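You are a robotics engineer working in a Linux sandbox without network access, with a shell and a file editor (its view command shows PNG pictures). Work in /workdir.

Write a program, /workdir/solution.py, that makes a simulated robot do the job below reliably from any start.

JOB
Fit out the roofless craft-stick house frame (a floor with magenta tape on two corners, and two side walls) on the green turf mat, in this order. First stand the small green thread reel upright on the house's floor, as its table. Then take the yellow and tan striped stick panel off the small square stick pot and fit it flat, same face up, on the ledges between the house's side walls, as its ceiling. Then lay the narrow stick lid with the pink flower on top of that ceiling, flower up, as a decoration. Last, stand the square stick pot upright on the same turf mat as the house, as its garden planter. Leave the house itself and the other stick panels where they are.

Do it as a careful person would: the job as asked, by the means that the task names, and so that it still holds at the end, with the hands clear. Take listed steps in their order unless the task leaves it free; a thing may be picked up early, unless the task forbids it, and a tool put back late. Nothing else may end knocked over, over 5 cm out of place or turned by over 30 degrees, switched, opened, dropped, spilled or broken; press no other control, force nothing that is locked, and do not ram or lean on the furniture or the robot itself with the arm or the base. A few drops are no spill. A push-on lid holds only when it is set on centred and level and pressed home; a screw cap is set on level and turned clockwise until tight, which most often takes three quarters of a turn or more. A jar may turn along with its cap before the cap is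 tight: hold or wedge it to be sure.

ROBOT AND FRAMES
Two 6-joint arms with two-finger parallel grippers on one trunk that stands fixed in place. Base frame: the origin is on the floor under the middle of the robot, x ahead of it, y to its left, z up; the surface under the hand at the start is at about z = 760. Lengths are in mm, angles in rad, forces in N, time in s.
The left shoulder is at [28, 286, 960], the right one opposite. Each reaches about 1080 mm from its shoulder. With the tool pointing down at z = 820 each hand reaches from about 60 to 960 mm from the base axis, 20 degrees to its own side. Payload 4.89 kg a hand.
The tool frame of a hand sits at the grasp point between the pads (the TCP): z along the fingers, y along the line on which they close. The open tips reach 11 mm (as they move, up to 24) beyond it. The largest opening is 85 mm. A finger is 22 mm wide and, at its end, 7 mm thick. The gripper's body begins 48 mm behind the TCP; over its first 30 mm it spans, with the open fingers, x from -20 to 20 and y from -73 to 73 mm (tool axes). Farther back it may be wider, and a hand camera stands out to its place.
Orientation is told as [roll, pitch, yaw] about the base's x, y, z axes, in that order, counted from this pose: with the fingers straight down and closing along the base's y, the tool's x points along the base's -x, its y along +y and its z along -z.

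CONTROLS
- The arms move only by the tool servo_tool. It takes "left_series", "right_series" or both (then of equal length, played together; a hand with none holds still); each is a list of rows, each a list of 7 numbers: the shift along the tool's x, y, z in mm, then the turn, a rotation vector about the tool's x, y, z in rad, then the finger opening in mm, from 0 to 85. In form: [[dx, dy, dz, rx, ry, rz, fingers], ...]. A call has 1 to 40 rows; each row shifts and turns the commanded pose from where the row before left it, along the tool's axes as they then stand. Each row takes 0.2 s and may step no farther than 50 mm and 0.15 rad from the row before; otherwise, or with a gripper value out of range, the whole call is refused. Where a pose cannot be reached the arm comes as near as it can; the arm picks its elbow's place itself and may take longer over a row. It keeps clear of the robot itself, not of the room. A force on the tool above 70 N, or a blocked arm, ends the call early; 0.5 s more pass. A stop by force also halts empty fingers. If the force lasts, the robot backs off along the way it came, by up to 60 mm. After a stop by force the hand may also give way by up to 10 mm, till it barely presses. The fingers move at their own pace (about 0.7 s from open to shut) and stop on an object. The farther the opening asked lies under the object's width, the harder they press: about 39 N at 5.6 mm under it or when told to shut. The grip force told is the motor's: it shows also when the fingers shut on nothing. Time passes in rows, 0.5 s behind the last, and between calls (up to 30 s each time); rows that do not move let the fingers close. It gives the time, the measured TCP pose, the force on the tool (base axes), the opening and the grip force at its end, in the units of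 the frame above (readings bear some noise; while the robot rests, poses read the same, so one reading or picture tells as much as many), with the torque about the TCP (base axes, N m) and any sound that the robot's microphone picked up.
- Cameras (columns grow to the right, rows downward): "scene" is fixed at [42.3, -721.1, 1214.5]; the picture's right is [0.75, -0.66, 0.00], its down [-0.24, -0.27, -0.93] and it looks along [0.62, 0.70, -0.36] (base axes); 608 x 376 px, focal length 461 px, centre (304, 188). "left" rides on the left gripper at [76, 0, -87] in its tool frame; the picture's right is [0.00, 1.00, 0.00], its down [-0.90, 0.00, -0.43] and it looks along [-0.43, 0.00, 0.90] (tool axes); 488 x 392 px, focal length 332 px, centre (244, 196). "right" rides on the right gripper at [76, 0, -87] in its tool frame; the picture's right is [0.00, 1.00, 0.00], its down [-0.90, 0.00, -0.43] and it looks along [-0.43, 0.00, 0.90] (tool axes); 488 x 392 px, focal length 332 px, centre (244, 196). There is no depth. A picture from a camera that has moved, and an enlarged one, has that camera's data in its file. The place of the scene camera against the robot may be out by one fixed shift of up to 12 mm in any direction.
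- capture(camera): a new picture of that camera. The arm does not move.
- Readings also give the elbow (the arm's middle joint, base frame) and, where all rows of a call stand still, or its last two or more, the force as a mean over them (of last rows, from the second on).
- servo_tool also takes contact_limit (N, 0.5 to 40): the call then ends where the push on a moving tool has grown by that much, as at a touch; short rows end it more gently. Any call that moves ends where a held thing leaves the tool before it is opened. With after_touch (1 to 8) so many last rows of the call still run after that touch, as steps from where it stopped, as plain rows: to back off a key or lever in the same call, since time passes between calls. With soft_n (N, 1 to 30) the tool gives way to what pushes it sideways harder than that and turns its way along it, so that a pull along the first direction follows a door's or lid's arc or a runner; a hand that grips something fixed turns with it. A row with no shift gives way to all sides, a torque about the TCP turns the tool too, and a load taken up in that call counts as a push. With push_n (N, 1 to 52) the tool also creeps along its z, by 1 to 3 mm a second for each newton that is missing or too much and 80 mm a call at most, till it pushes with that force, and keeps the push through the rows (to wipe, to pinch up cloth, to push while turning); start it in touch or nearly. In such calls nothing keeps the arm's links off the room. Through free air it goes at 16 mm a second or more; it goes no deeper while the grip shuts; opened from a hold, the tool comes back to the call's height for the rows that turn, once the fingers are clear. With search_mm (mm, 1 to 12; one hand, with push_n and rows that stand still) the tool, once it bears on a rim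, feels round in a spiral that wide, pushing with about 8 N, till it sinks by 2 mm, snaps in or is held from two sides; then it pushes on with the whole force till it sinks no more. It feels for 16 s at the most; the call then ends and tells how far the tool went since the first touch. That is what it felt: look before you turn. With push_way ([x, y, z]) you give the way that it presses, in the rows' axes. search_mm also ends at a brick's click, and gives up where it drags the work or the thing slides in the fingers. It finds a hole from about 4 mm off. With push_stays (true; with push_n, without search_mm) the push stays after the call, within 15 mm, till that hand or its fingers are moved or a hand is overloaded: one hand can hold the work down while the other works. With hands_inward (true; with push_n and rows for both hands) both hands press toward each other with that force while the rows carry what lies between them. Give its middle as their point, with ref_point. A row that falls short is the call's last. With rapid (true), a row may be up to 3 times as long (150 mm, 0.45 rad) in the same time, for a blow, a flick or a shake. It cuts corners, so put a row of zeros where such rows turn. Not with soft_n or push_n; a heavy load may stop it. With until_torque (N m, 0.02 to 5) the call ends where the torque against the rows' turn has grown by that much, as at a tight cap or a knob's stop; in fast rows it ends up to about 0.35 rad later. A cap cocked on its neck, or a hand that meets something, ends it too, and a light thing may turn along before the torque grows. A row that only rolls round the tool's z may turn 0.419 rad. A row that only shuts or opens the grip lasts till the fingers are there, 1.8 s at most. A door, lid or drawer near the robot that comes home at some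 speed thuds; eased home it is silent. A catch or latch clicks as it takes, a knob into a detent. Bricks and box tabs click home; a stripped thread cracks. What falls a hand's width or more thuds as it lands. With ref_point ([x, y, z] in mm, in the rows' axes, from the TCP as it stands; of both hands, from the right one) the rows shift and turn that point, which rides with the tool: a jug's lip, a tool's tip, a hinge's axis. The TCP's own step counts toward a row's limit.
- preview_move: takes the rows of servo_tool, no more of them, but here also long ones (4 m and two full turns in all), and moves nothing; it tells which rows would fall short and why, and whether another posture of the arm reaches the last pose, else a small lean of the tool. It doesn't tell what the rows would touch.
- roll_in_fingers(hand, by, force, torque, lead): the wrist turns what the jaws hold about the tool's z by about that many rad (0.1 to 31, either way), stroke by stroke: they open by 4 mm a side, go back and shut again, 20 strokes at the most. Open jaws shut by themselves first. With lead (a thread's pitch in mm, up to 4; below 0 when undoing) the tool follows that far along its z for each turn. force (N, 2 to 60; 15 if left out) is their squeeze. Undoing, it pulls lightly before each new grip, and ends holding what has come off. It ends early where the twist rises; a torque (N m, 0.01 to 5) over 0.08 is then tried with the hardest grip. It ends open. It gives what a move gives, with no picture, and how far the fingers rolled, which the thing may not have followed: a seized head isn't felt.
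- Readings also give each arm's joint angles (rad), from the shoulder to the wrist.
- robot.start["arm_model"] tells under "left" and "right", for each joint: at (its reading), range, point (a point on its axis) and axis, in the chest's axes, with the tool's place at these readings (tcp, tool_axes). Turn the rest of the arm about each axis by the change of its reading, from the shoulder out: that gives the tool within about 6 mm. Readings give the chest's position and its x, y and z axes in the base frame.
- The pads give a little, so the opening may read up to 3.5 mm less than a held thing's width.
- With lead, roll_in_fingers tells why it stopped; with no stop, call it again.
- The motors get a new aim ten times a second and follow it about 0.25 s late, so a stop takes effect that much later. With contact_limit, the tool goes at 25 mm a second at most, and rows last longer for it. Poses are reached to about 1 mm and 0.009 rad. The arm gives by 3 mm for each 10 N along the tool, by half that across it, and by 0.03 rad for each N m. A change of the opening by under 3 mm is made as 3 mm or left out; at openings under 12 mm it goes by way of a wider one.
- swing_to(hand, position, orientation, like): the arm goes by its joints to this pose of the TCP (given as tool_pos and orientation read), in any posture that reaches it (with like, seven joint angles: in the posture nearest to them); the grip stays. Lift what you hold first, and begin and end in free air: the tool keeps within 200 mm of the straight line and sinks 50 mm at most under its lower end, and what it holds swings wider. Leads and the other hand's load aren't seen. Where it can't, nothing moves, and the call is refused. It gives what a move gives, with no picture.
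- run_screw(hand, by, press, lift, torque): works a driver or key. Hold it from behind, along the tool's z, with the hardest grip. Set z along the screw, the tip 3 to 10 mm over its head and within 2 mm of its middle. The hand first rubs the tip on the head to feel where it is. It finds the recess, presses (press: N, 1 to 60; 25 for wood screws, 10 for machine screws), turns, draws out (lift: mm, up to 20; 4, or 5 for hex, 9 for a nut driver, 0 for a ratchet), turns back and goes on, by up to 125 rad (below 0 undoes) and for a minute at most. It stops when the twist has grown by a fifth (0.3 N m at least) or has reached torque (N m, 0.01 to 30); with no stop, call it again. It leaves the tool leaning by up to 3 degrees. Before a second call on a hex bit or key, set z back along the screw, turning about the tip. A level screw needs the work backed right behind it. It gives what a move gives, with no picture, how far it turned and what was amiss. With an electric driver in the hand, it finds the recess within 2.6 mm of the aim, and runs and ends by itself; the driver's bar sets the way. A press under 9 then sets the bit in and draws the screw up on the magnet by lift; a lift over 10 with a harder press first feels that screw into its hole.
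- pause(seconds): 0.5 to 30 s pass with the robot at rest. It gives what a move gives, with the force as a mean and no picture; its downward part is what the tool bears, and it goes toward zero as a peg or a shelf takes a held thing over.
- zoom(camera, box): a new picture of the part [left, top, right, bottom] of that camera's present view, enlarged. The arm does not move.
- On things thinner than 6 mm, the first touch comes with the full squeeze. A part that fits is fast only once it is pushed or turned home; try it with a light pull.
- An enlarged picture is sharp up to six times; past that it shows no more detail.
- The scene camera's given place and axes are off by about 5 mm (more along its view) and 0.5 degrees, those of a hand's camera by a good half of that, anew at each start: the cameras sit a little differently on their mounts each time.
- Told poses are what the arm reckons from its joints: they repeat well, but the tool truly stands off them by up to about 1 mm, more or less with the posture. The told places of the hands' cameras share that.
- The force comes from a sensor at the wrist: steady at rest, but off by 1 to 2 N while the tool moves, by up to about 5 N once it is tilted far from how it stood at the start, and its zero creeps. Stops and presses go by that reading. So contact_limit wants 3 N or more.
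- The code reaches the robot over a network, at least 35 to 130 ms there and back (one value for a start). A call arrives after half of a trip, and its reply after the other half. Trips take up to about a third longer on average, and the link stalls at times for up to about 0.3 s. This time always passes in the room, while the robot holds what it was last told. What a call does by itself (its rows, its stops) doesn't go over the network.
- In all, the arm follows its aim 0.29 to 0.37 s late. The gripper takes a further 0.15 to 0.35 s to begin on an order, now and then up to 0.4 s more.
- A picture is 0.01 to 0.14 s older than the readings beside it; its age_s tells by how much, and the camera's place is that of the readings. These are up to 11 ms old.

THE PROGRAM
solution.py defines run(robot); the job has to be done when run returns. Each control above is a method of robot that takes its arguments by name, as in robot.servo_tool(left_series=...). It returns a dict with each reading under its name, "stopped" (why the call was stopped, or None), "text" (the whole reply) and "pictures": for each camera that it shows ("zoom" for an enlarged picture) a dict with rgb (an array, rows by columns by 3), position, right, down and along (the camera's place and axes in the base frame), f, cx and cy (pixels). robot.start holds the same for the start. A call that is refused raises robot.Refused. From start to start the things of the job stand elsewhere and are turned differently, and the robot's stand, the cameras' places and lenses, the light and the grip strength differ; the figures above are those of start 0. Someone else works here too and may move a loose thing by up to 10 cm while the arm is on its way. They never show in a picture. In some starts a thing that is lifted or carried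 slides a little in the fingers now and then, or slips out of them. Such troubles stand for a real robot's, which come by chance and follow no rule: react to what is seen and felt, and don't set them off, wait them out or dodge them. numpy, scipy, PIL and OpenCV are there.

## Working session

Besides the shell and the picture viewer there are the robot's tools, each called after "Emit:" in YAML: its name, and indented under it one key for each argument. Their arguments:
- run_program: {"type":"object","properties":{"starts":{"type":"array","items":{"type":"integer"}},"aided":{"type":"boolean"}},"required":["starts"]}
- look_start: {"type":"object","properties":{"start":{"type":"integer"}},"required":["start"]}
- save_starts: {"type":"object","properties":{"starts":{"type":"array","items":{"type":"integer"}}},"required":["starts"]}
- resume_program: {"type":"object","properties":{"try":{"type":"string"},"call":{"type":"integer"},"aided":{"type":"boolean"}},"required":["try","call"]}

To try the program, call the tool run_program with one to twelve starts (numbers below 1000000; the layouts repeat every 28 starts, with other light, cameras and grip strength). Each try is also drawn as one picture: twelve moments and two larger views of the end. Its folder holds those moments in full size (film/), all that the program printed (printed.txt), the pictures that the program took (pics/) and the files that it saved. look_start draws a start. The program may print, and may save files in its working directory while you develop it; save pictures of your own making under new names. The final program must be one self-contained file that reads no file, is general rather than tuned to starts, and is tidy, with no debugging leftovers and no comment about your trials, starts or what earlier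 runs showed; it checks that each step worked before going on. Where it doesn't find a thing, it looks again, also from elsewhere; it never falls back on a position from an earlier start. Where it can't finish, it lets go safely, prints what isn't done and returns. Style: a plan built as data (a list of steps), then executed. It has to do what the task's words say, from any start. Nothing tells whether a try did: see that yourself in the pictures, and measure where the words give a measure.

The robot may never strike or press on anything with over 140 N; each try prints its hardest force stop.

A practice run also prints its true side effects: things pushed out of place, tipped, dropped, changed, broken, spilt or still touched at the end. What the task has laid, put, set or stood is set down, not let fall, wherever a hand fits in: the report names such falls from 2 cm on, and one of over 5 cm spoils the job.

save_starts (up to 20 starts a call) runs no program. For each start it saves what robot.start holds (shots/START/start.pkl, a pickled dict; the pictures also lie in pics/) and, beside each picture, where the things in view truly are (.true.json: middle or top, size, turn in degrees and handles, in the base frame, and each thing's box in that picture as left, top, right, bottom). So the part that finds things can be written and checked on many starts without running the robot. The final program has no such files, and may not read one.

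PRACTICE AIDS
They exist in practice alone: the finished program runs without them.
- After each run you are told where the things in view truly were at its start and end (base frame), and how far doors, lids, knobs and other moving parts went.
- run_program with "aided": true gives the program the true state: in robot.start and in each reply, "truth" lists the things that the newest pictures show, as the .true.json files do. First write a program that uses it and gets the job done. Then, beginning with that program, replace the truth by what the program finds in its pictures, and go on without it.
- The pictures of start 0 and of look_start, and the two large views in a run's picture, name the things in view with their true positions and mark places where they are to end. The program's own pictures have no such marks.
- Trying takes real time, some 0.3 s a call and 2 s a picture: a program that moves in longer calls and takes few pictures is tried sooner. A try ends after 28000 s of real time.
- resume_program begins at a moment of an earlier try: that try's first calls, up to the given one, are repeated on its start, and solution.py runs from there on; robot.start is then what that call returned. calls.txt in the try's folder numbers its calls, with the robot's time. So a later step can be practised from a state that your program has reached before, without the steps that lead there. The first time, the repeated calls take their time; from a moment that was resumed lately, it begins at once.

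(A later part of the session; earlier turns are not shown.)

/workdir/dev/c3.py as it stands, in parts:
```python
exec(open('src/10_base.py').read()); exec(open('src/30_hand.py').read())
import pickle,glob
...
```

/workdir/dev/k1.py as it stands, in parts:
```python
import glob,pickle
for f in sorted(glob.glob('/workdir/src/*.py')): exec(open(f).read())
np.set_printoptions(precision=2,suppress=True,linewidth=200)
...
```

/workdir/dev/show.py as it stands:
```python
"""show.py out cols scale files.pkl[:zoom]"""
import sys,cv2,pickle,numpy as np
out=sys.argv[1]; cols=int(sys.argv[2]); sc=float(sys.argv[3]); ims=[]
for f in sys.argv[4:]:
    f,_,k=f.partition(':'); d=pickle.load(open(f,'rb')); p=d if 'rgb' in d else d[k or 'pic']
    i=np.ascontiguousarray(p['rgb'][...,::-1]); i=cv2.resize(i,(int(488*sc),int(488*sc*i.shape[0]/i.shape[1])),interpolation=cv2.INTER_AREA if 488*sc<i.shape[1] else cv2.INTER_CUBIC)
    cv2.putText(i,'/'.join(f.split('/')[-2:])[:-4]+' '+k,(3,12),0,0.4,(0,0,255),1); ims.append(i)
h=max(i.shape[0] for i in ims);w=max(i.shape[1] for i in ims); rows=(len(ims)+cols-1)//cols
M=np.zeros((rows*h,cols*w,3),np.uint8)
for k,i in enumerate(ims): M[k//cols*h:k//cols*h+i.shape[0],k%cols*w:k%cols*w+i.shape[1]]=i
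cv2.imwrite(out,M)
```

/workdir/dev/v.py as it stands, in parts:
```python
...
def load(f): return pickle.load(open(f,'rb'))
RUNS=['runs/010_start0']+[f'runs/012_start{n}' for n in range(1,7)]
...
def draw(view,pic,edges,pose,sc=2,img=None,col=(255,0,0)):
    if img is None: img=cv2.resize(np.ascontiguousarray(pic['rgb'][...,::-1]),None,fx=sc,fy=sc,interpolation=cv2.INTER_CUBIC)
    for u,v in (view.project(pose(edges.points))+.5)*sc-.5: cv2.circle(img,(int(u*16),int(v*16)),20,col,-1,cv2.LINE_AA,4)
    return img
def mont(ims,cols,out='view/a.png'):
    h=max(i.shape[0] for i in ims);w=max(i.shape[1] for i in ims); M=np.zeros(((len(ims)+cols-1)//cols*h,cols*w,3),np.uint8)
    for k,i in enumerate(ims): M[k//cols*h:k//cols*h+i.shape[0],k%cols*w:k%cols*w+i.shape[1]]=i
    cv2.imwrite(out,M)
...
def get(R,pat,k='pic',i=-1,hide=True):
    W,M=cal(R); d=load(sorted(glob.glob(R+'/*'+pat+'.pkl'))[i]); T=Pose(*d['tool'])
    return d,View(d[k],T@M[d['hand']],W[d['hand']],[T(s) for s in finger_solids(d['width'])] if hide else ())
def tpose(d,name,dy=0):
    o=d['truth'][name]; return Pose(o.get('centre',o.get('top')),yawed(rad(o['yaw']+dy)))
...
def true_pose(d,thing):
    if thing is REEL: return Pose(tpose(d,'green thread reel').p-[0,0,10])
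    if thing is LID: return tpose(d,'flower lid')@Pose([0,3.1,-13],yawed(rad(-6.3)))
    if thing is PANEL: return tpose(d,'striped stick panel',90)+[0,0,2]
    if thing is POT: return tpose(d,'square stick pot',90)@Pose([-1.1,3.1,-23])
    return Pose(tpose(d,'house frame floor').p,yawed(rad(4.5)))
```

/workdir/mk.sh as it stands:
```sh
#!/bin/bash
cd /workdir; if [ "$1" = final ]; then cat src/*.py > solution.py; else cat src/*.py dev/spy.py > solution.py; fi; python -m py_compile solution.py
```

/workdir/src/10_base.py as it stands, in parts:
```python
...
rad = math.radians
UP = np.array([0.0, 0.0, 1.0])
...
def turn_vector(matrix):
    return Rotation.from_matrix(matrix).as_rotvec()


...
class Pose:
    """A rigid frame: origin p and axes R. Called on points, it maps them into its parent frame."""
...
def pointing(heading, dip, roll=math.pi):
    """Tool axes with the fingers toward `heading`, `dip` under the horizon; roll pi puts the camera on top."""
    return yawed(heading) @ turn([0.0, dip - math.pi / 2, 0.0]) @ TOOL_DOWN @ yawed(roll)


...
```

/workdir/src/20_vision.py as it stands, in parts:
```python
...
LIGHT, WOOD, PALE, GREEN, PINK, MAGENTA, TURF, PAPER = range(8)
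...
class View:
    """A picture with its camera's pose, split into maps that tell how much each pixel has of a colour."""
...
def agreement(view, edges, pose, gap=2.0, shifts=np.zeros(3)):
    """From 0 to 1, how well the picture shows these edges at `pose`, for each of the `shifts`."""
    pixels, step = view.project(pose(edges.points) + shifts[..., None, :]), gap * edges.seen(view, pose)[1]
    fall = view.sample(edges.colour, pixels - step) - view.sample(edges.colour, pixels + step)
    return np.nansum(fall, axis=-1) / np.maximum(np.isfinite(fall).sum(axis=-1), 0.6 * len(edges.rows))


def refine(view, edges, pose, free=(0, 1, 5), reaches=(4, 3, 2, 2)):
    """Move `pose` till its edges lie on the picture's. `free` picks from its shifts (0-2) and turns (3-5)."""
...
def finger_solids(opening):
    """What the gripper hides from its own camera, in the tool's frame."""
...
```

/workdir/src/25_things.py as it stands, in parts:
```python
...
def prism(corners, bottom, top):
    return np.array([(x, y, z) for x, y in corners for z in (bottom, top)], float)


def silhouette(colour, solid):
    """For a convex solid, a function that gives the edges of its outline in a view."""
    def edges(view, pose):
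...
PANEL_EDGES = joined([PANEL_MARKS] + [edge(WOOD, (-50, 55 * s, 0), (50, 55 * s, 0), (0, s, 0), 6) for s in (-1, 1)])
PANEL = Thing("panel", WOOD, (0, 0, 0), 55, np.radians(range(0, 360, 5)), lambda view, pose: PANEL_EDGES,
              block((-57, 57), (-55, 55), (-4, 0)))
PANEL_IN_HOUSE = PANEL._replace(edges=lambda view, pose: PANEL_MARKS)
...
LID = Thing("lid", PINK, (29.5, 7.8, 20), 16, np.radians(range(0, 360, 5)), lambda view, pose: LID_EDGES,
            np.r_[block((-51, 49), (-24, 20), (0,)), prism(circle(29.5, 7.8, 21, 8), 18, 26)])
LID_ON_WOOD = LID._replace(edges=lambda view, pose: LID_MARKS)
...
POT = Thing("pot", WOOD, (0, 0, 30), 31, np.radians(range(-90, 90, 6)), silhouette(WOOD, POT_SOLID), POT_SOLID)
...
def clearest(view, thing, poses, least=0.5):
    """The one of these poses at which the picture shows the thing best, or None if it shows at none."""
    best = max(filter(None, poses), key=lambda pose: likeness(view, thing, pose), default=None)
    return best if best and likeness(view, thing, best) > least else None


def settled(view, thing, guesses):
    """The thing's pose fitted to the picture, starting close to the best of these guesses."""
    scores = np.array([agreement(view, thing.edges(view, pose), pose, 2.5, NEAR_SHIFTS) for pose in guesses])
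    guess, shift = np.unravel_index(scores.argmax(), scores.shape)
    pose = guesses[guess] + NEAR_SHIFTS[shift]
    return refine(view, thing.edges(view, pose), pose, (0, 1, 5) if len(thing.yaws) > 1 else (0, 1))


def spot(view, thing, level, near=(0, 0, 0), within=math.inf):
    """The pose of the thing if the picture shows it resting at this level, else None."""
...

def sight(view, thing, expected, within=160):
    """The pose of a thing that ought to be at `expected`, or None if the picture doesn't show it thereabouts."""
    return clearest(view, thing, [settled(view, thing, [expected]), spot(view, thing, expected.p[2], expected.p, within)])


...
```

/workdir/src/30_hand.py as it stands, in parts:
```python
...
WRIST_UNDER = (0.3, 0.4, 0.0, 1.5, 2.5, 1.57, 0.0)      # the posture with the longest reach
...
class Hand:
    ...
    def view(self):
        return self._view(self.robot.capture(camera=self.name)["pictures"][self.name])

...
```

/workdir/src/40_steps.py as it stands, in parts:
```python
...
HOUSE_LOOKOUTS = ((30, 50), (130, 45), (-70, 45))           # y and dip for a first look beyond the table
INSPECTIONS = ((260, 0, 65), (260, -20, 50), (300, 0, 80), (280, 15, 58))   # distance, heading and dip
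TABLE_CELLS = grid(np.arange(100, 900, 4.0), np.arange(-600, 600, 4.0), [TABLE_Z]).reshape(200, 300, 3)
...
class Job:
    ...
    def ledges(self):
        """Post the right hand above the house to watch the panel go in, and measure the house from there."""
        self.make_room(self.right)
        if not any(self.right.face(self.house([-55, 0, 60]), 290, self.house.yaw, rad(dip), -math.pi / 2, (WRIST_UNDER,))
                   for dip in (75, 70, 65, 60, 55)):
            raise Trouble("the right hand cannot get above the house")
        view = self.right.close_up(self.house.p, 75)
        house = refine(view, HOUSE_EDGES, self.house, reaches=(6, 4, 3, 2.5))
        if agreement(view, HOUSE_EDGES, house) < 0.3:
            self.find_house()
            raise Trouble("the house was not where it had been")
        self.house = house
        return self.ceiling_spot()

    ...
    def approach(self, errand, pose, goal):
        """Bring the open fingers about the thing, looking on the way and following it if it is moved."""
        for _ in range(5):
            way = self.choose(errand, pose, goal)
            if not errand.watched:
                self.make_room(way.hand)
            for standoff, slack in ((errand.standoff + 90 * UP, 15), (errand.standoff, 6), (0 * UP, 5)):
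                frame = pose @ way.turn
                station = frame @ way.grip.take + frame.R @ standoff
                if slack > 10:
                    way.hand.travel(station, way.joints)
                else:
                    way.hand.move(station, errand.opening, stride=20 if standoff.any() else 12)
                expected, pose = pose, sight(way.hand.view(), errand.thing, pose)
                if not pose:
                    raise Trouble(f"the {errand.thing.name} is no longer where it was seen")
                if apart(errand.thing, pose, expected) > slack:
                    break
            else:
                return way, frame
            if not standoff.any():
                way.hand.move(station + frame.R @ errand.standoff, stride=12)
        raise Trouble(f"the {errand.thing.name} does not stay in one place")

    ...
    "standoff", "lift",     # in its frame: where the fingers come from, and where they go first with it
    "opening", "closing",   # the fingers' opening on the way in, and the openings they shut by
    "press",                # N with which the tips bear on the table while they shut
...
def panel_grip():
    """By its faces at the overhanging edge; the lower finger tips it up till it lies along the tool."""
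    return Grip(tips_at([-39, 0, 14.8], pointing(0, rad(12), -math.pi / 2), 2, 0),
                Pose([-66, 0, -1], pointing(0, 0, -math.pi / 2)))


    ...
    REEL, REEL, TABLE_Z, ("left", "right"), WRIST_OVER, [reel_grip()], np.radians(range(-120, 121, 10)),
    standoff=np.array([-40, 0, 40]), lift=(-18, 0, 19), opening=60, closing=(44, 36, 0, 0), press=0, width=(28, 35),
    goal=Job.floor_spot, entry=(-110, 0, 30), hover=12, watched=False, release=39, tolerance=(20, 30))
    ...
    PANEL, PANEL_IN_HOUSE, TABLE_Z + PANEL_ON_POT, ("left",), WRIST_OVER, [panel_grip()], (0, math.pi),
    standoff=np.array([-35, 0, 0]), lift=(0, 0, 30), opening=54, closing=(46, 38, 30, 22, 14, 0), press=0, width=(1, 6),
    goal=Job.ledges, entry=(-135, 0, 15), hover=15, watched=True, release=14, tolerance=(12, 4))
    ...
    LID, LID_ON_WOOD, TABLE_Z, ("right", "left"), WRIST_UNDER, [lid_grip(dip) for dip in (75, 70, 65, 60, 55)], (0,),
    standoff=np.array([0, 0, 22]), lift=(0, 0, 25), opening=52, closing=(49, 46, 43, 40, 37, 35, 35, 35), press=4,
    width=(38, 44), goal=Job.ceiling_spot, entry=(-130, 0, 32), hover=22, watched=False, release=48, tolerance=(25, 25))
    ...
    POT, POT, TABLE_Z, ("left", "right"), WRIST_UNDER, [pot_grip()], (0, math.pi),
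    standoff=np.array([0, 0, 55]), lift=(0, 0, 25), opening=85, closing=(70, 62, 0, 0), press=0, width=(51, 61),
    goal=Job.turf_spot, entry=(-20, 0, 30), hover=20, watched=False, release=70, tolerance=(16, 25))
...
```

```bash
cd /workdir && python - <<'E'
f='src/40_steps.py'; s=open(f).read()
s=s.replace("rad(dip), -math.pi / 2, (WRIST_UNDER,))\n                   for dip in (75, 70, 65, 60, 55))","rad(dip), math.pi / 2, (WRIST_UNDER,))\n                   for dip in (75, 68, 60))")
s=s.replace("pointing(0, rad(12), -math.pi / 2)","pointing(0, rad(12), math.pi / 2)").replace("pointing(0, 0, -math.pi / 2)","pointing(0, 0, math.pi / 2)").replace("(260, -20, 50)","(260, -20, 58)")
open(f,'w').write(s)
E
./mk.sh
```

```text
(no output)
```

Emit:
run_program:
  starts: [7]
  aided: true

```text
start 7: the program ran to its end; ended at 241 s after 121 calls; force stops 0; side effects: none; picture: runs/013_start7/film.png
truly, at the start (base frame, mm): green thread reel middle [412.0, -101.0, 770.0], turned -96.0 degrees; house frame floor top [895.0, 38.0, 857.0], turned -86.0 degrees; striped stick panel middle [602.0, 180.0, 807.0], turned -90.0 degrees; house frame ledges top [895.0, 38.0, 928.0], turned -86.0 degrees; flower lid middle [615.0, -239.0, 773.0], turned 28.0 degrees; top of the striped panel top [602.0, 180.0, 809.0], turned -90.0 degrees; square stick pot middle [601.0, 180.0, 783.0], turned -90.0 degrees; green turf mat middle [878.0, 13.0, 833.0], turned -90.0 degrees; roof panel middle [972.0, -191.0, 895.0], turned -109.0 degrees; maroon bottle cap middle [600.0, -80.0, 766.0], turned -90.0 degrees; white tape liner middle [785.0, -293.0, 832.0], its own corners [[791.0, -269.0, 831.0], [749.0, -342.0, 829.0], [768.0, -327.0, 831.0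], [827.0, -255.0, 837.0]], 100% lying open; white tape liner middle [821.0, -259.0, 834.0], its own corners [[791.0, -222.0, 834.0], [841.0, -301.0, 830.0], [851.0, -296.0, 833.0], [815.0, -234.0, 839.0]], 100% lying open; pen stand with a star middle [759.0, 342.0, 802.0], turned -114.0 degrees; white tape liner middle [837.0, -218.0, 838.0], its own corners [[837.0, -184.0, 837.0], [820.0, -246.0, 836.0], [842.0, -229.0, 838.0], [843.0, -182.0, 838.0]], 100% lying open; white tape liner middle [838.0, -294.0, 831.0], its own corners [[834.0, -286.0, 831.0], [816.0, -312.0, 831.0], [865.0, -292.0, 832.0], [866.0, -282.0, 830.0]], 100% lying open; craft stick middle [845.0, -241.0, 831.0], turned -40.0 degrees
truly, at the end (base frame, mm): green thread reel middle [874.0, 35.0, 867.0], turned -22.0 degrees; house frame floor top [895.0, 38.0, 857.0], turned -86.0 degrees; striped stick panel middle [602.0, 180.0, 807.0], turned -90.0 degrees; house frame ledges top [895.0, 38.0, 928.0], turned -86.0 degrees; flower lid middle [615.0, -239.0, 773.0], turned 28.0 degrees; top of the striped panel top [602.0, 180.0, 809.0], turned -90.0 degrees; square stick pot middle [601.0, 180.0, 783.0], turned -90.0 degrees; green turf mat middle [878.0, 13.0, 833.0], turned -90.0 degrees; purple tape piece middle [519.0, -651.0, 764.0], turned -95.0 degrees; purple tape piece middle [521.0, -677.0, 764.0], turned -86.0 degrees; tape board middle [550.0, -690.0, 761.0], turned -90.0 degrees; purple tape piece middle [518.0, -703.0, 764.0], turned -92.0 degrees; wood chip middle [625.0, -655.0, 761.0], turned -140.0 degrees; wood chip middle [660.0, -620.0, 761.0], turned -70.0 degrees; purple tape piece middle [520.0, -729.0, 764.0], turned -83.0 degrees; round jute trivet middle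 [762.0, -492.0, 763.0], turned -90.0 degrees
truly, parts that move: bead box lid turns from 0 (shut) to 150 (open) degrees: -0 at the start, -0 to -0 on the way, -0 at the end
Could not fit the panel on the ledges: the panel is no longer where it was seen
Could not fit the panel on the ledges: the panel is no longer where it was seen
Could not fit the panel on the ledges: the panel is no longer where it was seen
Could not fit the panel on the ledges: the panel is no longer where it was seen
Could not fit the panel on the ledges: the panel is no longer where it was seen
Not done: fit the panel on the ledges; lay the lid on the ceiling; stand the pot on the turf mat
```

```bash
cd /workdir && head -40 runs/013_start7/log.txt; python dev/show.py view/a.png 4 0.8 runs/013_start7/v{09,10,11,12,13,14,16,17}.pkl
```

```text
[  2   1.7] overview right 0.73 [ 74.6  -1.4 -83. ]
[  4   3.4] overview right 0.73 [ 74.6  -1.4 -83. ]
[  6   5.4] overview left 0.73 [ 79.    1.6 -89.3]
[  8   7.2] overview left 0.73 [ 79.    1.6 -89.3]
[  8   7.2] v01 reel [0.67] [ 413.1 -101.2  760. ] 0 err [ 1.1 -0.2  0. ] 0.0 tilt 0
[  8   7.2] v03 panel [0.75] [602.4 180.2 809. ] 0 err [0.4 0.2 0. ] 0.3 tilt 2
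[  8   7.2] v01 lid [0.1, 0.8] [ 612.4 -234.6  760. ] 21 err [-1.2  1.6  0. ] -0.6 tilt 0
[ 12  12.9] v05 house 0.77 [892.4  38.8 862. ] err [-2.6  0.8  5. ] 0.2 tilt None
[ 14  20.4] swing left [ 480.  480. 1050.]
[ 16  24.1] v06 house 0.92 [894.5  37.8 856.9] err [-0.5 -0.2 -0.1] 0.2 tilt None
[ 16  24.1] choose left -70 [0] crowd 7.7 goal [873.6  36.  856.9] house err [-0.5 -0.2 -0.1] 0.2 tilt None
[ 19  28.4] v07 reel [0.83, 0.83] [ 411.6 -100.9  760. ] 0 err [-0.4  0.1  0. ] 0.0 tilt 0
[ 21  30.3] v08 reel [0.93, 0.93] [ 411.8 -101.2  760. ] 0 err [-0.2 -0.2  0. ] 0.0 tilt 0
[ 23  32.2] v09 reel [0.94, 0.94] [ 412. -101.  760.] 0 err [-0. -0.  0.] 0.0 tilt 0
[ 24  34.5] grasp 31.9 [406.5 -88.1 781.8]
[ 29  45.4] lower True [859.8  33.7 878.7] [2.1, 3.7, 5.6]
[ 35  52.9] v10 reel [1.0, 1.0] [873.3  34.8 856.9] 75 err [-0.7 -0.2 -0.1] 74.7 tilt 0
[ 35  52.9] in_place True
[ 40  62.8] choose left 0 [0] crowd 3.3 goal [895.3  38.5 931.9] house err [ 0.3  0.5 -0.1] 0.3 tilt None
[ 43  68.5] v12 panel [0.78, None] [598.8 179.1 809. ] 1 err [-3.2 -0.9  0. ] 0.7 tilt 2
[ 45  70.5] v13 panel [0.43, None] NONE
Could not fit the panel on the ledges: the panel is no longer where it was seen
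[ 50  86.6] swing left [ 480.  480. 1050.]
[ 53  90.1] overview left 0.73 [ 79.    1.6 -89.3]
[ 53  90.1] v14 panel [0.77] [602.  180.3 809. ] 0 err [0.  0.3 0. ] 0.3 tilt 2
[ 57  98.7] choose left 0 [0] crowd 3.2 goal [895.3  38.8 931.9] house err [ 0.3  0.8 -0.1] 0.3 tilt None
[ 58 102.6] swing left [ 480.  480. 1050.]
[ 61 108.2] v16 panel [0.78, None] [599.5 179.2 809. ] 1 err [-2.5 -0.8  0. ] 0.8 tilt 2
[ 63 110.2] v17 panel [0.43, None] NONE
Could not fit the panel on the ledges: the panel is no longer where it was seen
[ 68 127.3] swing left [ 480.  480. 1050.]
[ 71 130.8] overview left 0.74 [ 79.2   1.7 -89.8]
[ 71 130.8] v18 panel [0.75] [602.6 180.4 809. ] 1 err [0.6 0.4 0. ] 0.6 tilt 2
[ 75 138.5] choose left 1 [0] crowd 3.3 goal [895.4  38.6 931.9] house err [ 0.4  0.6 -0.1] 0.3 tilt None
[ 76 142.3] swing left [ 480.  480. 1050.]
[ 79 148.1] v20 panel [0.78, None] [600.  179.2 809. ] 1 err [-2.  -0.8  0. ] 0.8 tilt 2
[ 81 150.1] v21 panel [0.43, None] NONE
Could not fit the panel on the ledges: the panel is no longer where it was seen
[ 86 166.4] swing left [ 480.  480. 1050.]
[ 89 169.8] overview left 0.74 [ 79.2   1.7 -89.8]
```

View /workdir/view/a.png

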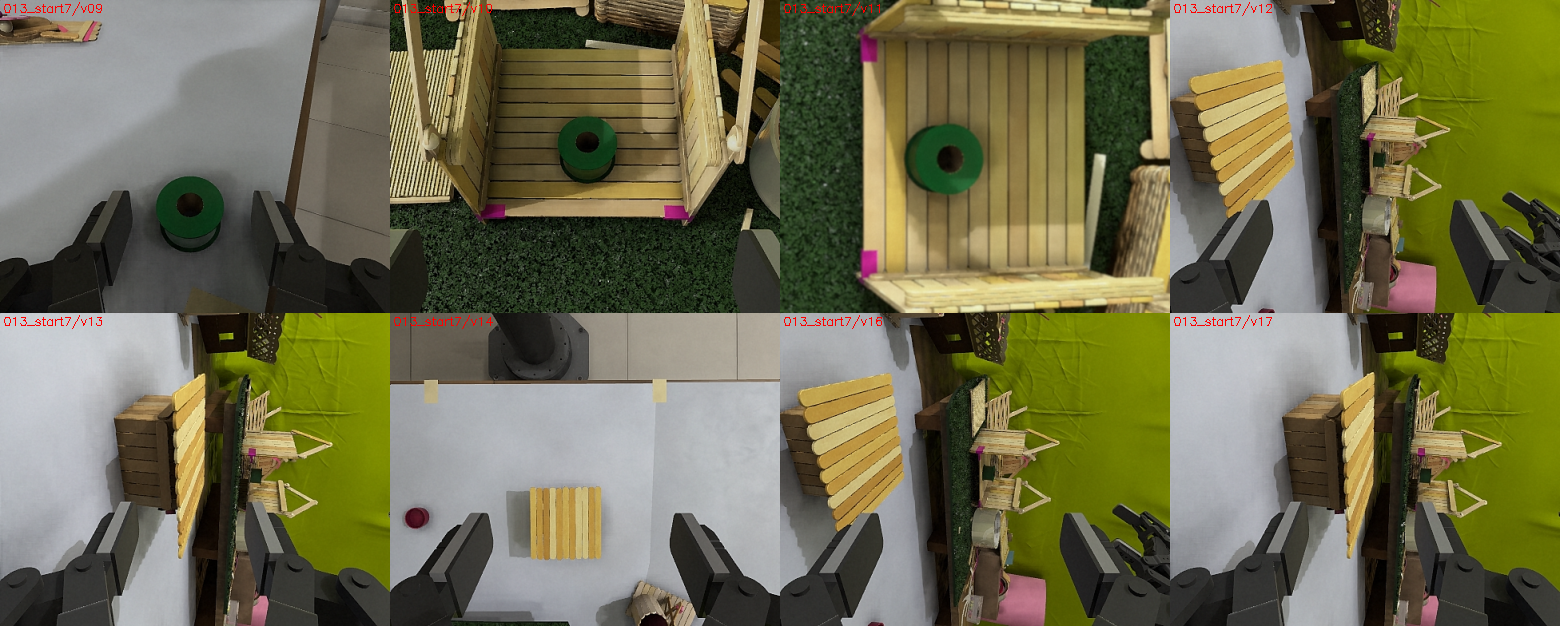

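```bash
cd /workdir && cat >> dev/v.py <<'E'
def getv(f):
    d=load(f); T=Pose(*d['tool']); return d,View(d['pic'],T@Pose(*d['mount']),d['white'],[T(s) for s in finger_solids(d['width'])])
E
sed -i 's/v=View(d\[.pic.\],CAMERA_MOUNT,W\[h\]); m=mount_from_fingers(v,d\[.width.\])$/v=View(d["pic"],CAMERA_MOUNT,W[h]); m=mount_from_fingers(v,d["width"])[1]/' dev/v.py
cat > dev/g2.py <<'E'
exec(open('/workdir/dev/v.py').read())
items=[getv(f'runs/013_start7/v{k}.pkl') for k in('03','12','13')]+[get(R,'panel_pre') for R in RUNS]+[get(R,'01_over') for R in RUNS[:3]]
ims=[]
for d,v in items:
    t=true_pose(d,PANEL); out=[]
    for free in((0,1,5),(0,1,2,5),(0,1,2,4,5),(0,1,2,3,4,5)):
      for off in([0,0,0],[3,-2,0]):
        p=refine(v,PANEL_EDGES,t+off,free); out.append(f"{agreement(v,PANEL_EDGES,p):.2f} {(p.p-t.p).round(1)}"+(f" {np.degrees(turn_vector(p.R)).round(1)}" if len(free)==6 and off[0] else ''))
    print(*out,sep=' |')
    ims.append(draw(v,d['pic'],PANEL_EDGES,p,2)[100:620,200:650])
mont(ims[1:5],4)
E
python dev/g2.py
```

```text
0.75 [0.4 0.2 0. ] |0.75 [0.4 0.2 0. ] |0.81 [-0.3  0.3  5.5] |0.81 [-0.3  0.3  5.5] |0.82 [-0.6  0.4  7.4] |0.82 [-0.6  0.4  7.4] |0.82 [-0.2  0.5  6.5] |0.82 [-0.2  0.5  6.5] [-3.6  4.2  0.2]
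0.78 [-3.2 -0.9  0. ] |0.78 [-3.2 -0.9  0. ] |0.79 [-5.7 -0.2  1.6] |0.79 [-5.7 -0.2  1.6] |0.82 [-3.5 -0.   1.9] |0.82 [-3.5 -0.   1.9] |0.82 [-3.4 -0.   1.9] |0.82 [-3.4 -0.   1.9] [-0.   1.9 -0.1]
0.43 [ 1.2 -1.1  0. ] |0.43 [ 1.3 -1.1  0. ] |0.46 [-4.5  2.7  2.2] |0.46 [-4.5  2.7  2.2] |0.52 [-7.9  1.2  1.6] |0.51 [-7.5  1.2  1.6] |0.51 [-7.9  1.3  1.6] |0.51 [-7.6  1.4  1.6] [ 0.1  2.3 -0.4]
0.43 [0.7 0.5 0. ] |0.43 [0.7 0.5 0. ] |0.45 [-2.6  2.3  1.2] |0.45 [-2.5  2.4  1.2] |0.52 [-7.5  1.   0.6] |0.51 [-7.5  1.   0.6] |0.50 [-8.5  2.2  1.2] |0.50 [-8.5  2.2  1.2] [0.6 2.5 0.3]
0.46 [ 0.5 -0.1  0. ] |0.46 [ 0.6 -0.1  0. ] |0.49 [-3.2  2.4  1.5] |0.49 [-3.2  2.4  1.5] |0.54 [-6.9  1.4  1.1] |0.54 [-6.9  1.4  1.1] |0.54 [-7.   1.5  1.2] |0.54 [-7.   1.5  1.2] [0.1 2.1 0.5]
0.44 [1.1 0.3 0. ] |0.44 [1.  0.3 0. ] |0.45 [-1.5  1.8  1. ] |0.45 [-1.5  1.8  1. ] |0.53 [-6.1  0.7  0.6] |0.53 [-6.1  0.7  0.6] |0.52 [-7.3  1.8  1.2] |0.52 [-7.3  1.8  1.2] [0.6 2.6 0. ]
0.41 [1.  0.1 0. ] |0.41 [0.9 0.1 0. ] |0.42 [-2.7  2.7  1.5] |0.42 [-2.6  2.7  1.5] |0.48 [-8.4  1.1  0.8] |0.48 [-8.4  1.1  0.8] |0.48 [-9.   1.6  1.1] |0.48 [-9.   1.7  1.1] [ 0.3  2.7 -0.6]
0.41 [ 2.  -0.5  0. ] |0.41 [ 2.  -0.5  0. ] |0.45 [-4.2  3.1  1.8] |0.45 [-4.2  3.1  1.8] |0.50 [-10.1   1.3   1.2] |0.50 [-10.1   1.3   1.2] |0.50 [-10.4   1.8   1.5] |0.50 [-10.4   1.8   1.5] [ 0.3  2.6 -1. ]
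0.37 [ 3.9 -1.4  0. ] |0.37 [ 3.9 -1.4  0. ] |0.44 [-4.6  4.1  2.7] |0.44 [-4.6  4.1  2.7] |0.49 [-9.2  2.4  2.1] |0.49 [-9.2  2.4  2.1] |0.48 [-9.9  3.2  2.5] |0.48 [-10.    3.2   2.5] [ 0.4  2.4 -0.2]
0.48 [1.1 0.6 0. ] |0.48 [1.1 0.6 0. ] |0.50 [-4.4  3.   1.9] |0.50 [-4.6  3.   1.9] |0.54 [-6.2  2.   1.4] |0.54 [-6.2  2.   1.4] |0.54 [-5.9  1.7  1.2] |0.54 [-5.9  1.7  1.2] [-0.2  1.6  0.8]
0.68 [-1.7 -2.1  0. ] |0.68 [-1.7 -2.1  0. ] |0.72 [-2.  -2.   5.5] |0.72 [-2.  -2.   5.5] |0.74 [-1.6 -2.   6.3] |0.74 [-1.6 -2.   6.4] |0.75 [-1.5 -1.6  7.9] |0.75 [-1.5 -1.6  7.9] [-5.6  5.2  0.1]
0.67 [ 0.1 -0.1  0. ] |0.67 [ 0.1 -0.1  0. ] |0.71 [-0.5 -0.6  4. ] |0.71 [-0.5 -0.6  4. ] |0.76 [-0.7 -0.9  7.4] |0.76 [-0.7 -0.9  7.4] |0.76 [-0.9 -1.  11.4] |0.76 [-0.9 -1.  11.4] [-4.1  6.3  0.6]
0.74 [-0.6 -3.5  0. ] |0.74 [-0.6 -3.5  0. ] |0.76 [-1.6 -3.8  2.7] |0.76 [-1.6 -3.8  2.7] |0.79 [-1.7 -3.9  3.9] |0.79 [-1.7 -3.9  3.9] |0.81 [-2.9 -4.1  9.4] |0.81 [-2.9 -4.1  9.4] [-4.5  3.2  0.1]
```

View /workdir/view/a.png

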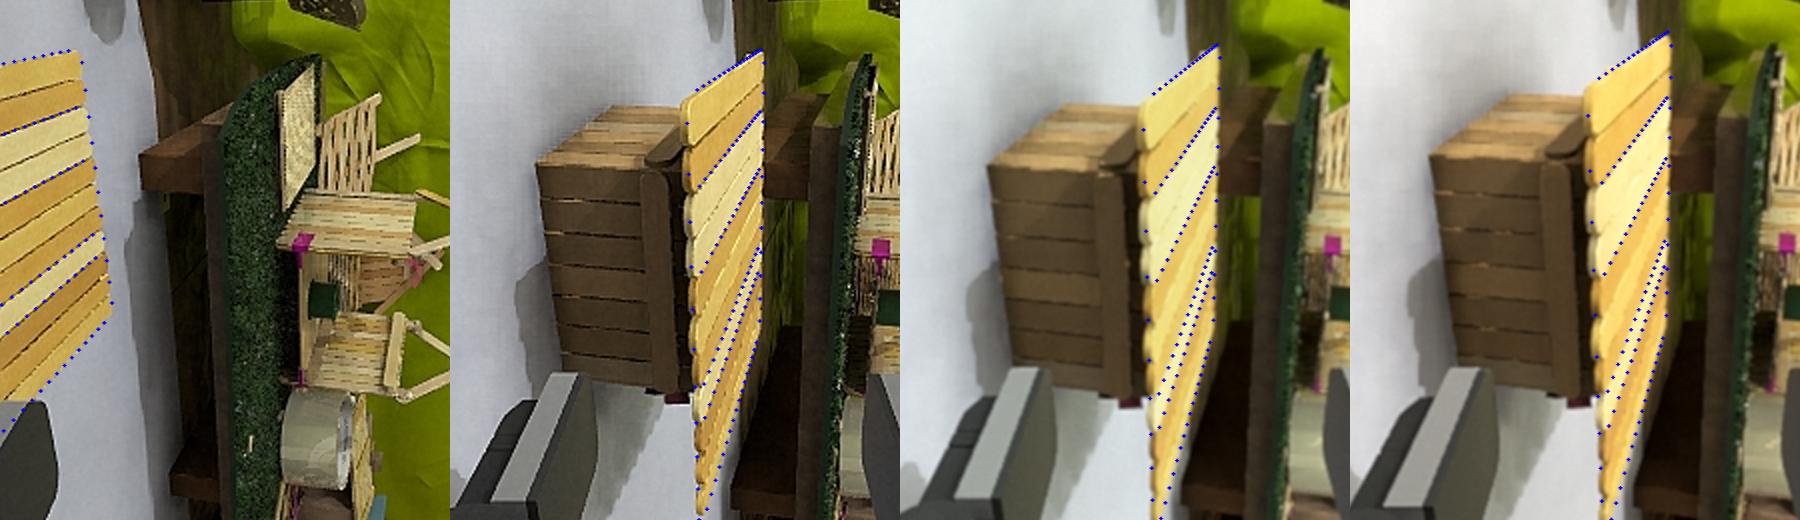

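```bash
cd /workdir && cat > dev/ed.py <<'E'
def sub(f,*ab):
    f='/workdir/src/'+{'b':'10_base.py','v':'20_vision.py','t':'25_things.py','h':'30_hand.py','s':'40_steps.py'}.get(f,f)
    s=open(f).read()
    for a,b in zip(ab[::2],ab[1::2]):
        assert s.count(a)==1,(a,s.count(a)); s=s.replace(a,b)
    open(f,'w').write(s)
E
python - <<'E'
exec(open('/workdir/dev/ed.py').read())
sub('t','''def sight(view, thing, expected, within=160):''','''def sight(view, thing, expected, within, least=0.5):''',
'''    return clearest(view, thing, [settled(view, thing, [expected]), spot(view, thing, expected.p[2], expected.p, within)])''',
'''    poses = [settled(view, thing, [expected]), spot(view, thing, expected.p[2], expected.p, within)]
    return clearest(view, thing, poses, least)''')
sub('s','''            for standoff, slack in ((errand.standoff + 90 * UP, 15), (errand.standoff, 6), (0 * UP, 5)):''',
'''            for stage, standoff in enumerate((errand.standoff + 90 * UP, errand.standoff, 0 * UP)):''',
"                if slack > 10:","                if stage == 0:",
"stride=20 if standoff.any() else 12)","stride=12 if stage == 2 else 20)",
"sight(way.hand.view(), errand.thing, pose)","sight(way.hand.view(), errand.thing, pose, 160, least=0.3)",
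"> slack:","> (20 if stage == 0 else errand.slack):",
"            if not standoff.any():","            if stage == 2:",
'''    "opening", "closing", ''','''    "slack",                # how far it may be from where the fingers are aimed
    "opening", "closing", ''',
"lift=(-18, 0, 19),","lift=(-18, 0, 19), slack=5,","lift=(0, 0, 30),","lift=(0, 0, 30), slack=12,",
"lift=(0, 0, 25), opening=52","lift=(0, 0, 25), slack=5, opening=52","lift=(0, 0, 25), opening=85","lift=(0, 0, 25), slack=7, opening=85")
E
./mk.sh
```

```text
(no output)
```

Emit:
run_program:
  starts: [7]
  aided: true

```text
start 7: the program ran to its end; ended at 239 s after 127 calls; force stops 0; side effects: none; picture: runs/014_start7/film.png
truly, at the start (base frame, mm): green thread reel middle [412.0, -101.0, 770.0], turned -96.0 degrees; house frame floor top [895.0, 38.0, 857.0], turned -86.0 degrees; striped stick panel middle [602.0, 180.0, 807.0], turned -90.0 degrees; house frame ledges top [895.0, 38.0, 928.0], turned -86.0 degrees; flower lid middle [615.0, -239.0, 773.0], turned 28.0 degrees; top of the striped panel top [602.0, 180.0, 809.0], turned -90.0 degrees; square stick pot middle [601.0, 180.0, 783.0], turned -90.0 degrees; green turf mat middle [878.0, 13.0, 833.0], turned -90.0 degrees; roof panel middle [972.0, -191.0, 895.0], turned -109.0 degrees; maroon bottle cap middle [600.0, -80.0, 766.0], turned -90.0 degrees; white tape liner middle [785.0, -293.0, 832.0], its own corners [[791.0, -269.0, 831.0], [749.0, -342.0, 829.0], [768.0, -327.0, 831.0], [827.0, -255.0, 837.0]], 100% lying open; white tape liner middle [821.0, -259.0, 834.0], its own corners [[791.0, -222.0, 834.0], [841.0, -301.0, 830.0], [851.0, -296.0, 833.0], [815.0, -234.0, 839.0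]], 100% lying open; pen stand with a star middle [759.0, 342.0, 802.0], turned -114.0 degrees; white tape liner middle [837.0, -218.0, 838.0], its own corners [[837.0, -184.0, 837.0], [820.0, -246.0, 836.0], [842.0, -229.0, 838.0], [843.0, -182.0, 838.0]], 100% lying open; white tape liner middle [838.0, -294.0, 831.0], its own corners [[834.0, -286.0, 831.0], [816.0, -312.0, 831.0], [865.0, -292.0, 832.0], [866.0, -282.0, 830.0]], 100% lying open; craft stick middle [845.0, -241.0, 831.0], turned -40.0 degrees
truly, at the end (base frame, mm): green thread reel middle [874.0, 36.0, 867.0], turned -22.0 degrees; house frame floor top [895.0, 38.0, 857.0], turned -86.0 degrees; striped stick panel middle [896.0, 38.0, 930.0], turned -85.0 degrees; house frame ledges top [895.0, 38.0, 928.0], turned -86.0 degrees; flower lid middle [897.0, 35.0, 945.0], turned 11.0 degrees; top of the striped panel top [896.0, 38.0, 932.0], turned -85.0 degrees; square stick pot middle [799.0, 133.0, 860.0], turned 6.0 degrees; green turf mat middle [878.0, 13.0, 833.0], turned -90.0 degrees; roof panel middle [972.0, -191.0, 895.0], turned -109.0 degrees; purple tape piece middle [519.0, -651.0, 764.0], turned -95.0 degrees; purple tape piece middle [521.0, -677.0, 764.0], turned -86.0 degrees; tape board middle [550.0, -690.0, 761.0], turned -90.0 degrees; purple tape piece middle [518.0, -703.0, 764.0], turned -92.0 degrees; wood chip middle [625.0, -655.0, 761.0], turned -140.0 degrees; wood chip middle [660.0, -620.0, 761.0], turned -70.0 degrees; purple tape piece middle [520.0, -729.0, 764.0], turned -83.0 degrees
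truly, parts that move: bead box lid turns from 0 (shut) to 150 (open) degrees: -0 at the start, -0 to -0 on the way, -0 at the end
Could not lay the lid on the ceiling: the lid is no longer where it was seen
All four things are in their places.
```

```bash
cd /workdir && tail -n +19 runs/014_start7/log.txt | head -70
```

```text
[ 40  63.4] choose left 0 [0] crowd 3.2 goal [895.8  38.4 932. ] house err [0.8 0.4 0. ] 0.2 tilt None
[ 43  69.0] v12 panel [0.78, None] [598.9 179.3 809. ] 1 err [-3.1 -0.7  0. ] 0.8 tilt 2
[ 45  71.1] v13 panel [0.43, None] [602.6 178.9 809. ] 3 err [ 0.6 -1.1  0. ] 3.3 tilt 2
[ 47  72.8] v14 panel [0.52, None] [602.8 179.2 809. ] 3 err [ 0.8 -0.8  0. ] 2.8 tilt 2
[ 48  75.5] grasp 2.1 [539.6 174.7 829.1]
[ 52  80.2] v15 panel [0.73, 0.73] [761.8  29.9 947.4] 2 err [0.8 0.9 0.4] 0.1 tilt 0
[ 52  80.2] watch hold [-66.3  -4.9  -0.7] 2.7 in house [-134.2    2.5   90.4]
[ 55  84.0] v16 panel [0.63, None] [895.9  38.8 947.4] 5 err [-0.1  0.8  0.4] -0.5 tilt 0
[ 55  84.0] watch hold [-65.8  -5.2  -0.7] 2.8 in house [ 0.   0.4 90.4]
[ 57  87.8] lower True [831.   27.8 930.7] [0.6, 5.0, 6.3]
[ 58  87.8] v17 panel [0.62, None] [907.2  39.8 931.7] 5 err [11.2  1.8 -0.3] -0.0 tilt 0
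[ 58  87.8] watch hold [-77.   -5.3  -1. ] 2.8 in house [11.5  0.4 74.7]
[ 64 106.0] swing right [ 805.1   30.9 1053.7]
[ 66 106.9] v18 panel [0.66, 0.66] [887.2  37.1 932. ] 5 err [-8.8 -0.9  0. ] -0.0 tilt 0
[ 66 106.9] in_place True
[ 66 106.9] choose right 21 [0] crowd 2.6 goal [895.8  38.4 932. ] house err [0.8 0.4 0. ] 0.2 tilt None
[ 67 114.5] swing right [ 583.7 -245.7  960. ]
[ 70 116.7] v19 lid [0.88, 0.88] [ 612.9 -236.6  760. ] 22 err [-0.6 -0.4  0. ] 0.5 tilt 0
[ 72 118.7] v20 lid [0.0, None] NONE
Could not lay the lid on the ceiling: the lid is no longer where it was seen
[ 78 132.0] overview right 0.74 [ 74.6  -1.3 -83. ]
[ 78 132.0] v21 lid [0.15, 0.75] [ 630.9 -159.9  760. ] 20 err [-0.7  2.4  0. ] -1.5 tilt 0
[ 78 132.0] choose right 20 [0] crowd 6.4 goal [895.8  38.4 932. ] house err [0.8 0.4 0. ] 0.2 tilt None
[ 81 138.9] v22 lid [0.89, 0.89] [ 631.4 -162.1  760. ] 21 err [-0.2  0.1  0. ] -0.9 tilt 0
[ 83 140.9] v23 lid [0.89, 0.89] [ 631.7 -161.9  760. ] 21 err [0.1 0.3 0. ] -0.4 tilt 0
[ 85 142.4] v24 lid [0.88, 0.88] [ 631.8 -161.7  760. ] 21 err [0.3 0.6 0. ] -0.2 tilt 0
[ 86 144.5] lower True [ 602.8 -173.   782.4] [0.4, 0.4, 1.1]
[ 87 146.9] grasp 40.7 [ 602.5 -172.9  784.1]
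[ 93 167.6] lower True [865.3  36.  955.9] [0.4, 0.3, 1.1]
[ 98 174.5] v25 lid [0.78, 0.78] [896.4  38.6 932. ] 4 err [-0.1  0.6  0. ] -1.0 tilt 0
[ 98 174.5] in_place True
[100 185.9] swing left [ 480.  480. 1050.]
[103 189.2] overview left 0.72 [ 79.    1.6 -89.3]
[103 189.2] v26 pot [0.82] [600.8 185.6 760. ] -1 err [0.9 2.5 0. ] -1.5 tilt 0
[105 191.4] choose left -1 [0] crowd 28.0 goal [793.9 130.4 837. ] house err [0.8 0.4 0. ] 0.2 tilt None
[108 196.1] v28 pot [0.75, 0.75] [600.8 184.7 760. ] -2 err [0.9 1.6 0. ] -1.7 tilt 0
[110 198.1] v29 pot [0.9, 0.9] [600.4 184.8 760. ] -1 err [0.5 1.7 0. ] -1.1 tilt 0
[112 200.0] v30 pot [0.87, 0.87] [600.4 185.3 760. ] -1 err [0.5 2.2 0. ] -1.0 tilt 0
[113 203.3] grasp 56.1 [600.9 189.4 799.7]
[118 214.8] lower True [789.  130.5 876.3] [1.2, 0.8, 2.0]
[124 228.4] v31 pot [0.53, 0.51] [792.  131.9 837. ] 95 err [-4.   0.3  0. ] -1.3 tilt 0
[124 228.4] in_place True
All four things are in their places.
```

```bash
cd /workdir && cat > dev/g3.py <<'E'
exec(open('/workdir/dev/v.py').read())
ims=[]
for k,th in((15,PANEL_IN_HOUSE),(16,PANEL_IN_HOUSE),(17,PANEL_IN_HOUSE),(18,PANEL_IN_HOUSE),(25,LID_ON_WOOD),(31,POT)):
    d,v=getv(f'runs/014_start7/v{k}.pkl'); t=true_pose(d,{'panel':PANEL,'lid':LID,'pot':POT}[th.name])
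    ims.append(draw(v,d['pic'],th.edges(v,t),t,1))
ims.append(np.dstack([np.nan_to_num(v.maps[WOOD])*255]*3).astype(np.uint8))
d,v=getv(f'runs/014_start7/v17.pkl'); ims.append(np.dstack([np.nan_to_num(v.maps[LIGHT])*255]*3).astype(np.uint8))
mont(ims,4)
E
python dev/g3.py
```

```text
(no output)
```

View /workdir/view/a.png

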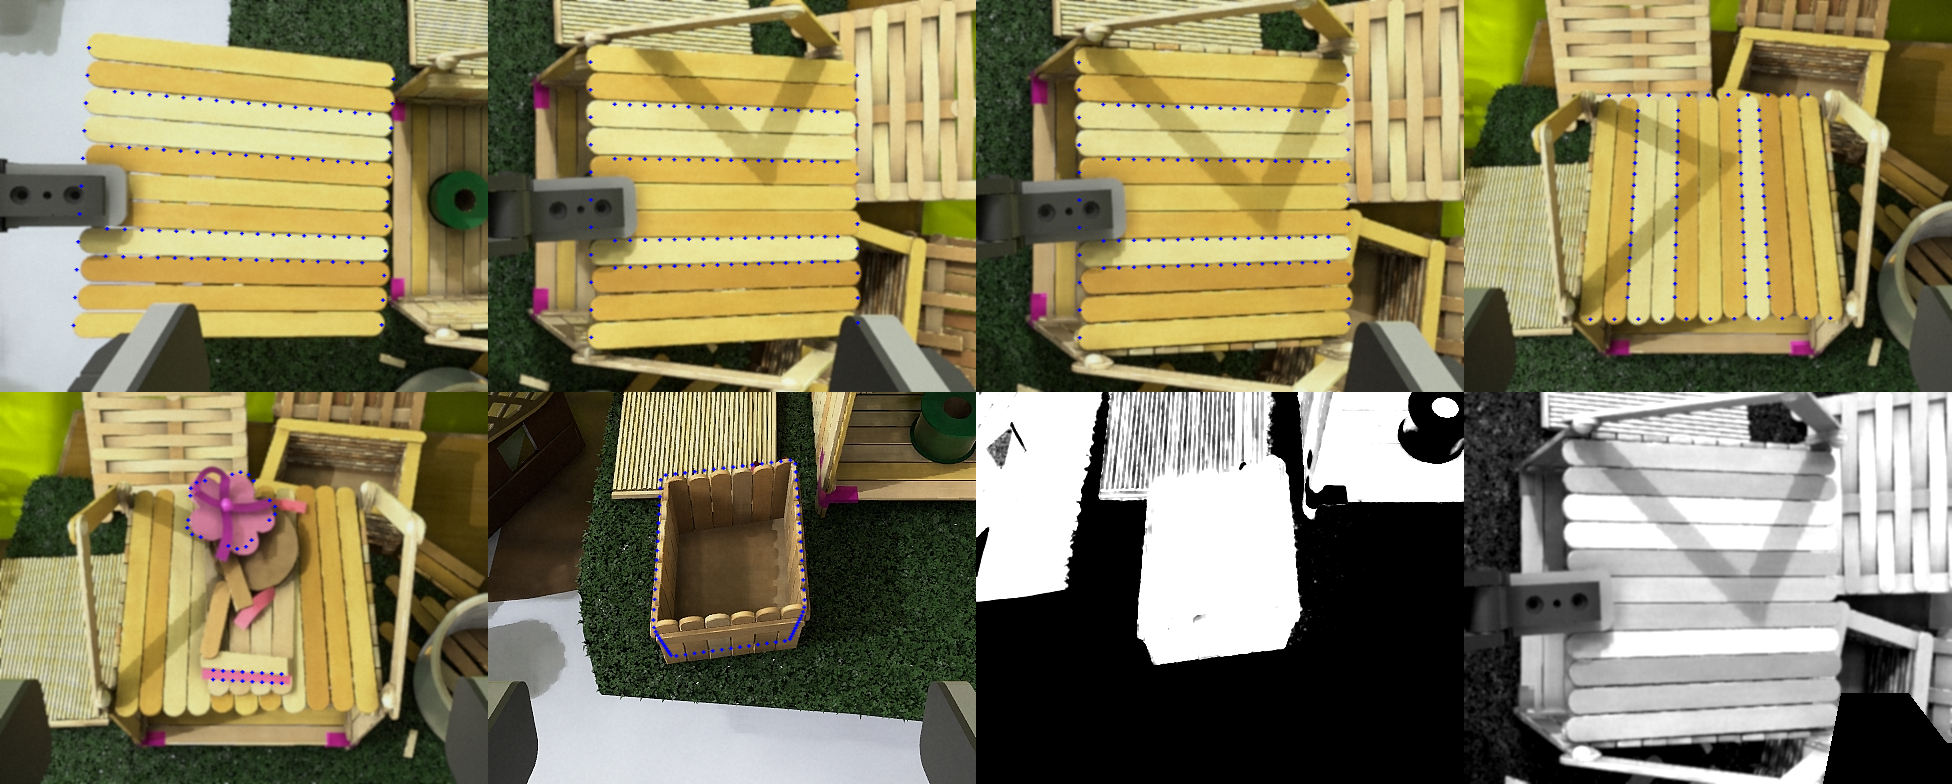

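```bash
cd /workdir && cat > dev/g4.py <<'E'
exec(open('/workdir/dev/v.py').read())
items=[get(R,p) for R in RUNS for p in('_pot','pot2','pot_pre','pot_done')]+[getv(f'runs/014_start7/v{k}.pkl') for k in(26,28,29,30,31)]
def model(x):
    top=np.array([x[0:2],x[2:4],-x[0:2],-x[2:4]]); bot=np.array([x[4:6],x[6:8],-x[4:6],-x[6:8]])
    return np.r_[prism(top,x[8],x[9]),prism(bot,0,1)]
def tp(d,x): return tpose(d,'square stick pot',90)@Pose([x[10],x[11],-23])
def sc(x,gap=2):
    f=silhouette(WOOD,model(x)); return np.array([agreement(v,f(v,tp(d,x)),tp(d,x),gap) for d,v in items])
x=np.array([28.2,36.2,-27.5,29.5,26.2,33.7,-25.6,27.4,36,45,-1.1,3.1]); print(sc(x))
for gap in(3,2):
    x=optimize.minimize(lambda x:-sc(x,gap).mean(),x,method='Powell',options=dict(maxfev=500,xtol=.05,ftol=1e-3)).x; print(x.round(1),sc(x).mean())
print(sc(x))
E
python dev/g4.py
```

```text
[0.78 0.66 0.58 0.14 0.9  0.75 0.63 0.2  0.84 0.87 0.62 0.2  0.75 0.67 0.66 0.21 0.9  0.83 0.75 0.11 0.75 0.71 0.63 0.19 0.74 0.67 0.62 0.22 0.7  0.72 0.76 0.68 0.22]
[ 29.6  37.5 -28.7  30.5  28.1  36.2 -27.8  30.8  34.1  43.3  -0.7   3.2] 0.8275113164201782
[ 29.5  37.8 -28.6  30.3  27.3  36.1 -27.4  30.7  33.3  43.3  -0.8   3.1] 0.8348942842875093
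[0.86 0.88 0.95 0.36 0.93 0.93 0.97 0.57 0.91 0.9  0.98 0.68 0.83 0.91 0.96 0.64 0.93 0.88 0.97 0.62 0.93 0.93 0.94 0.61 0.87 0.88 0.97 0.47 0.75 0.93 0.97 0.95 0.68]
```

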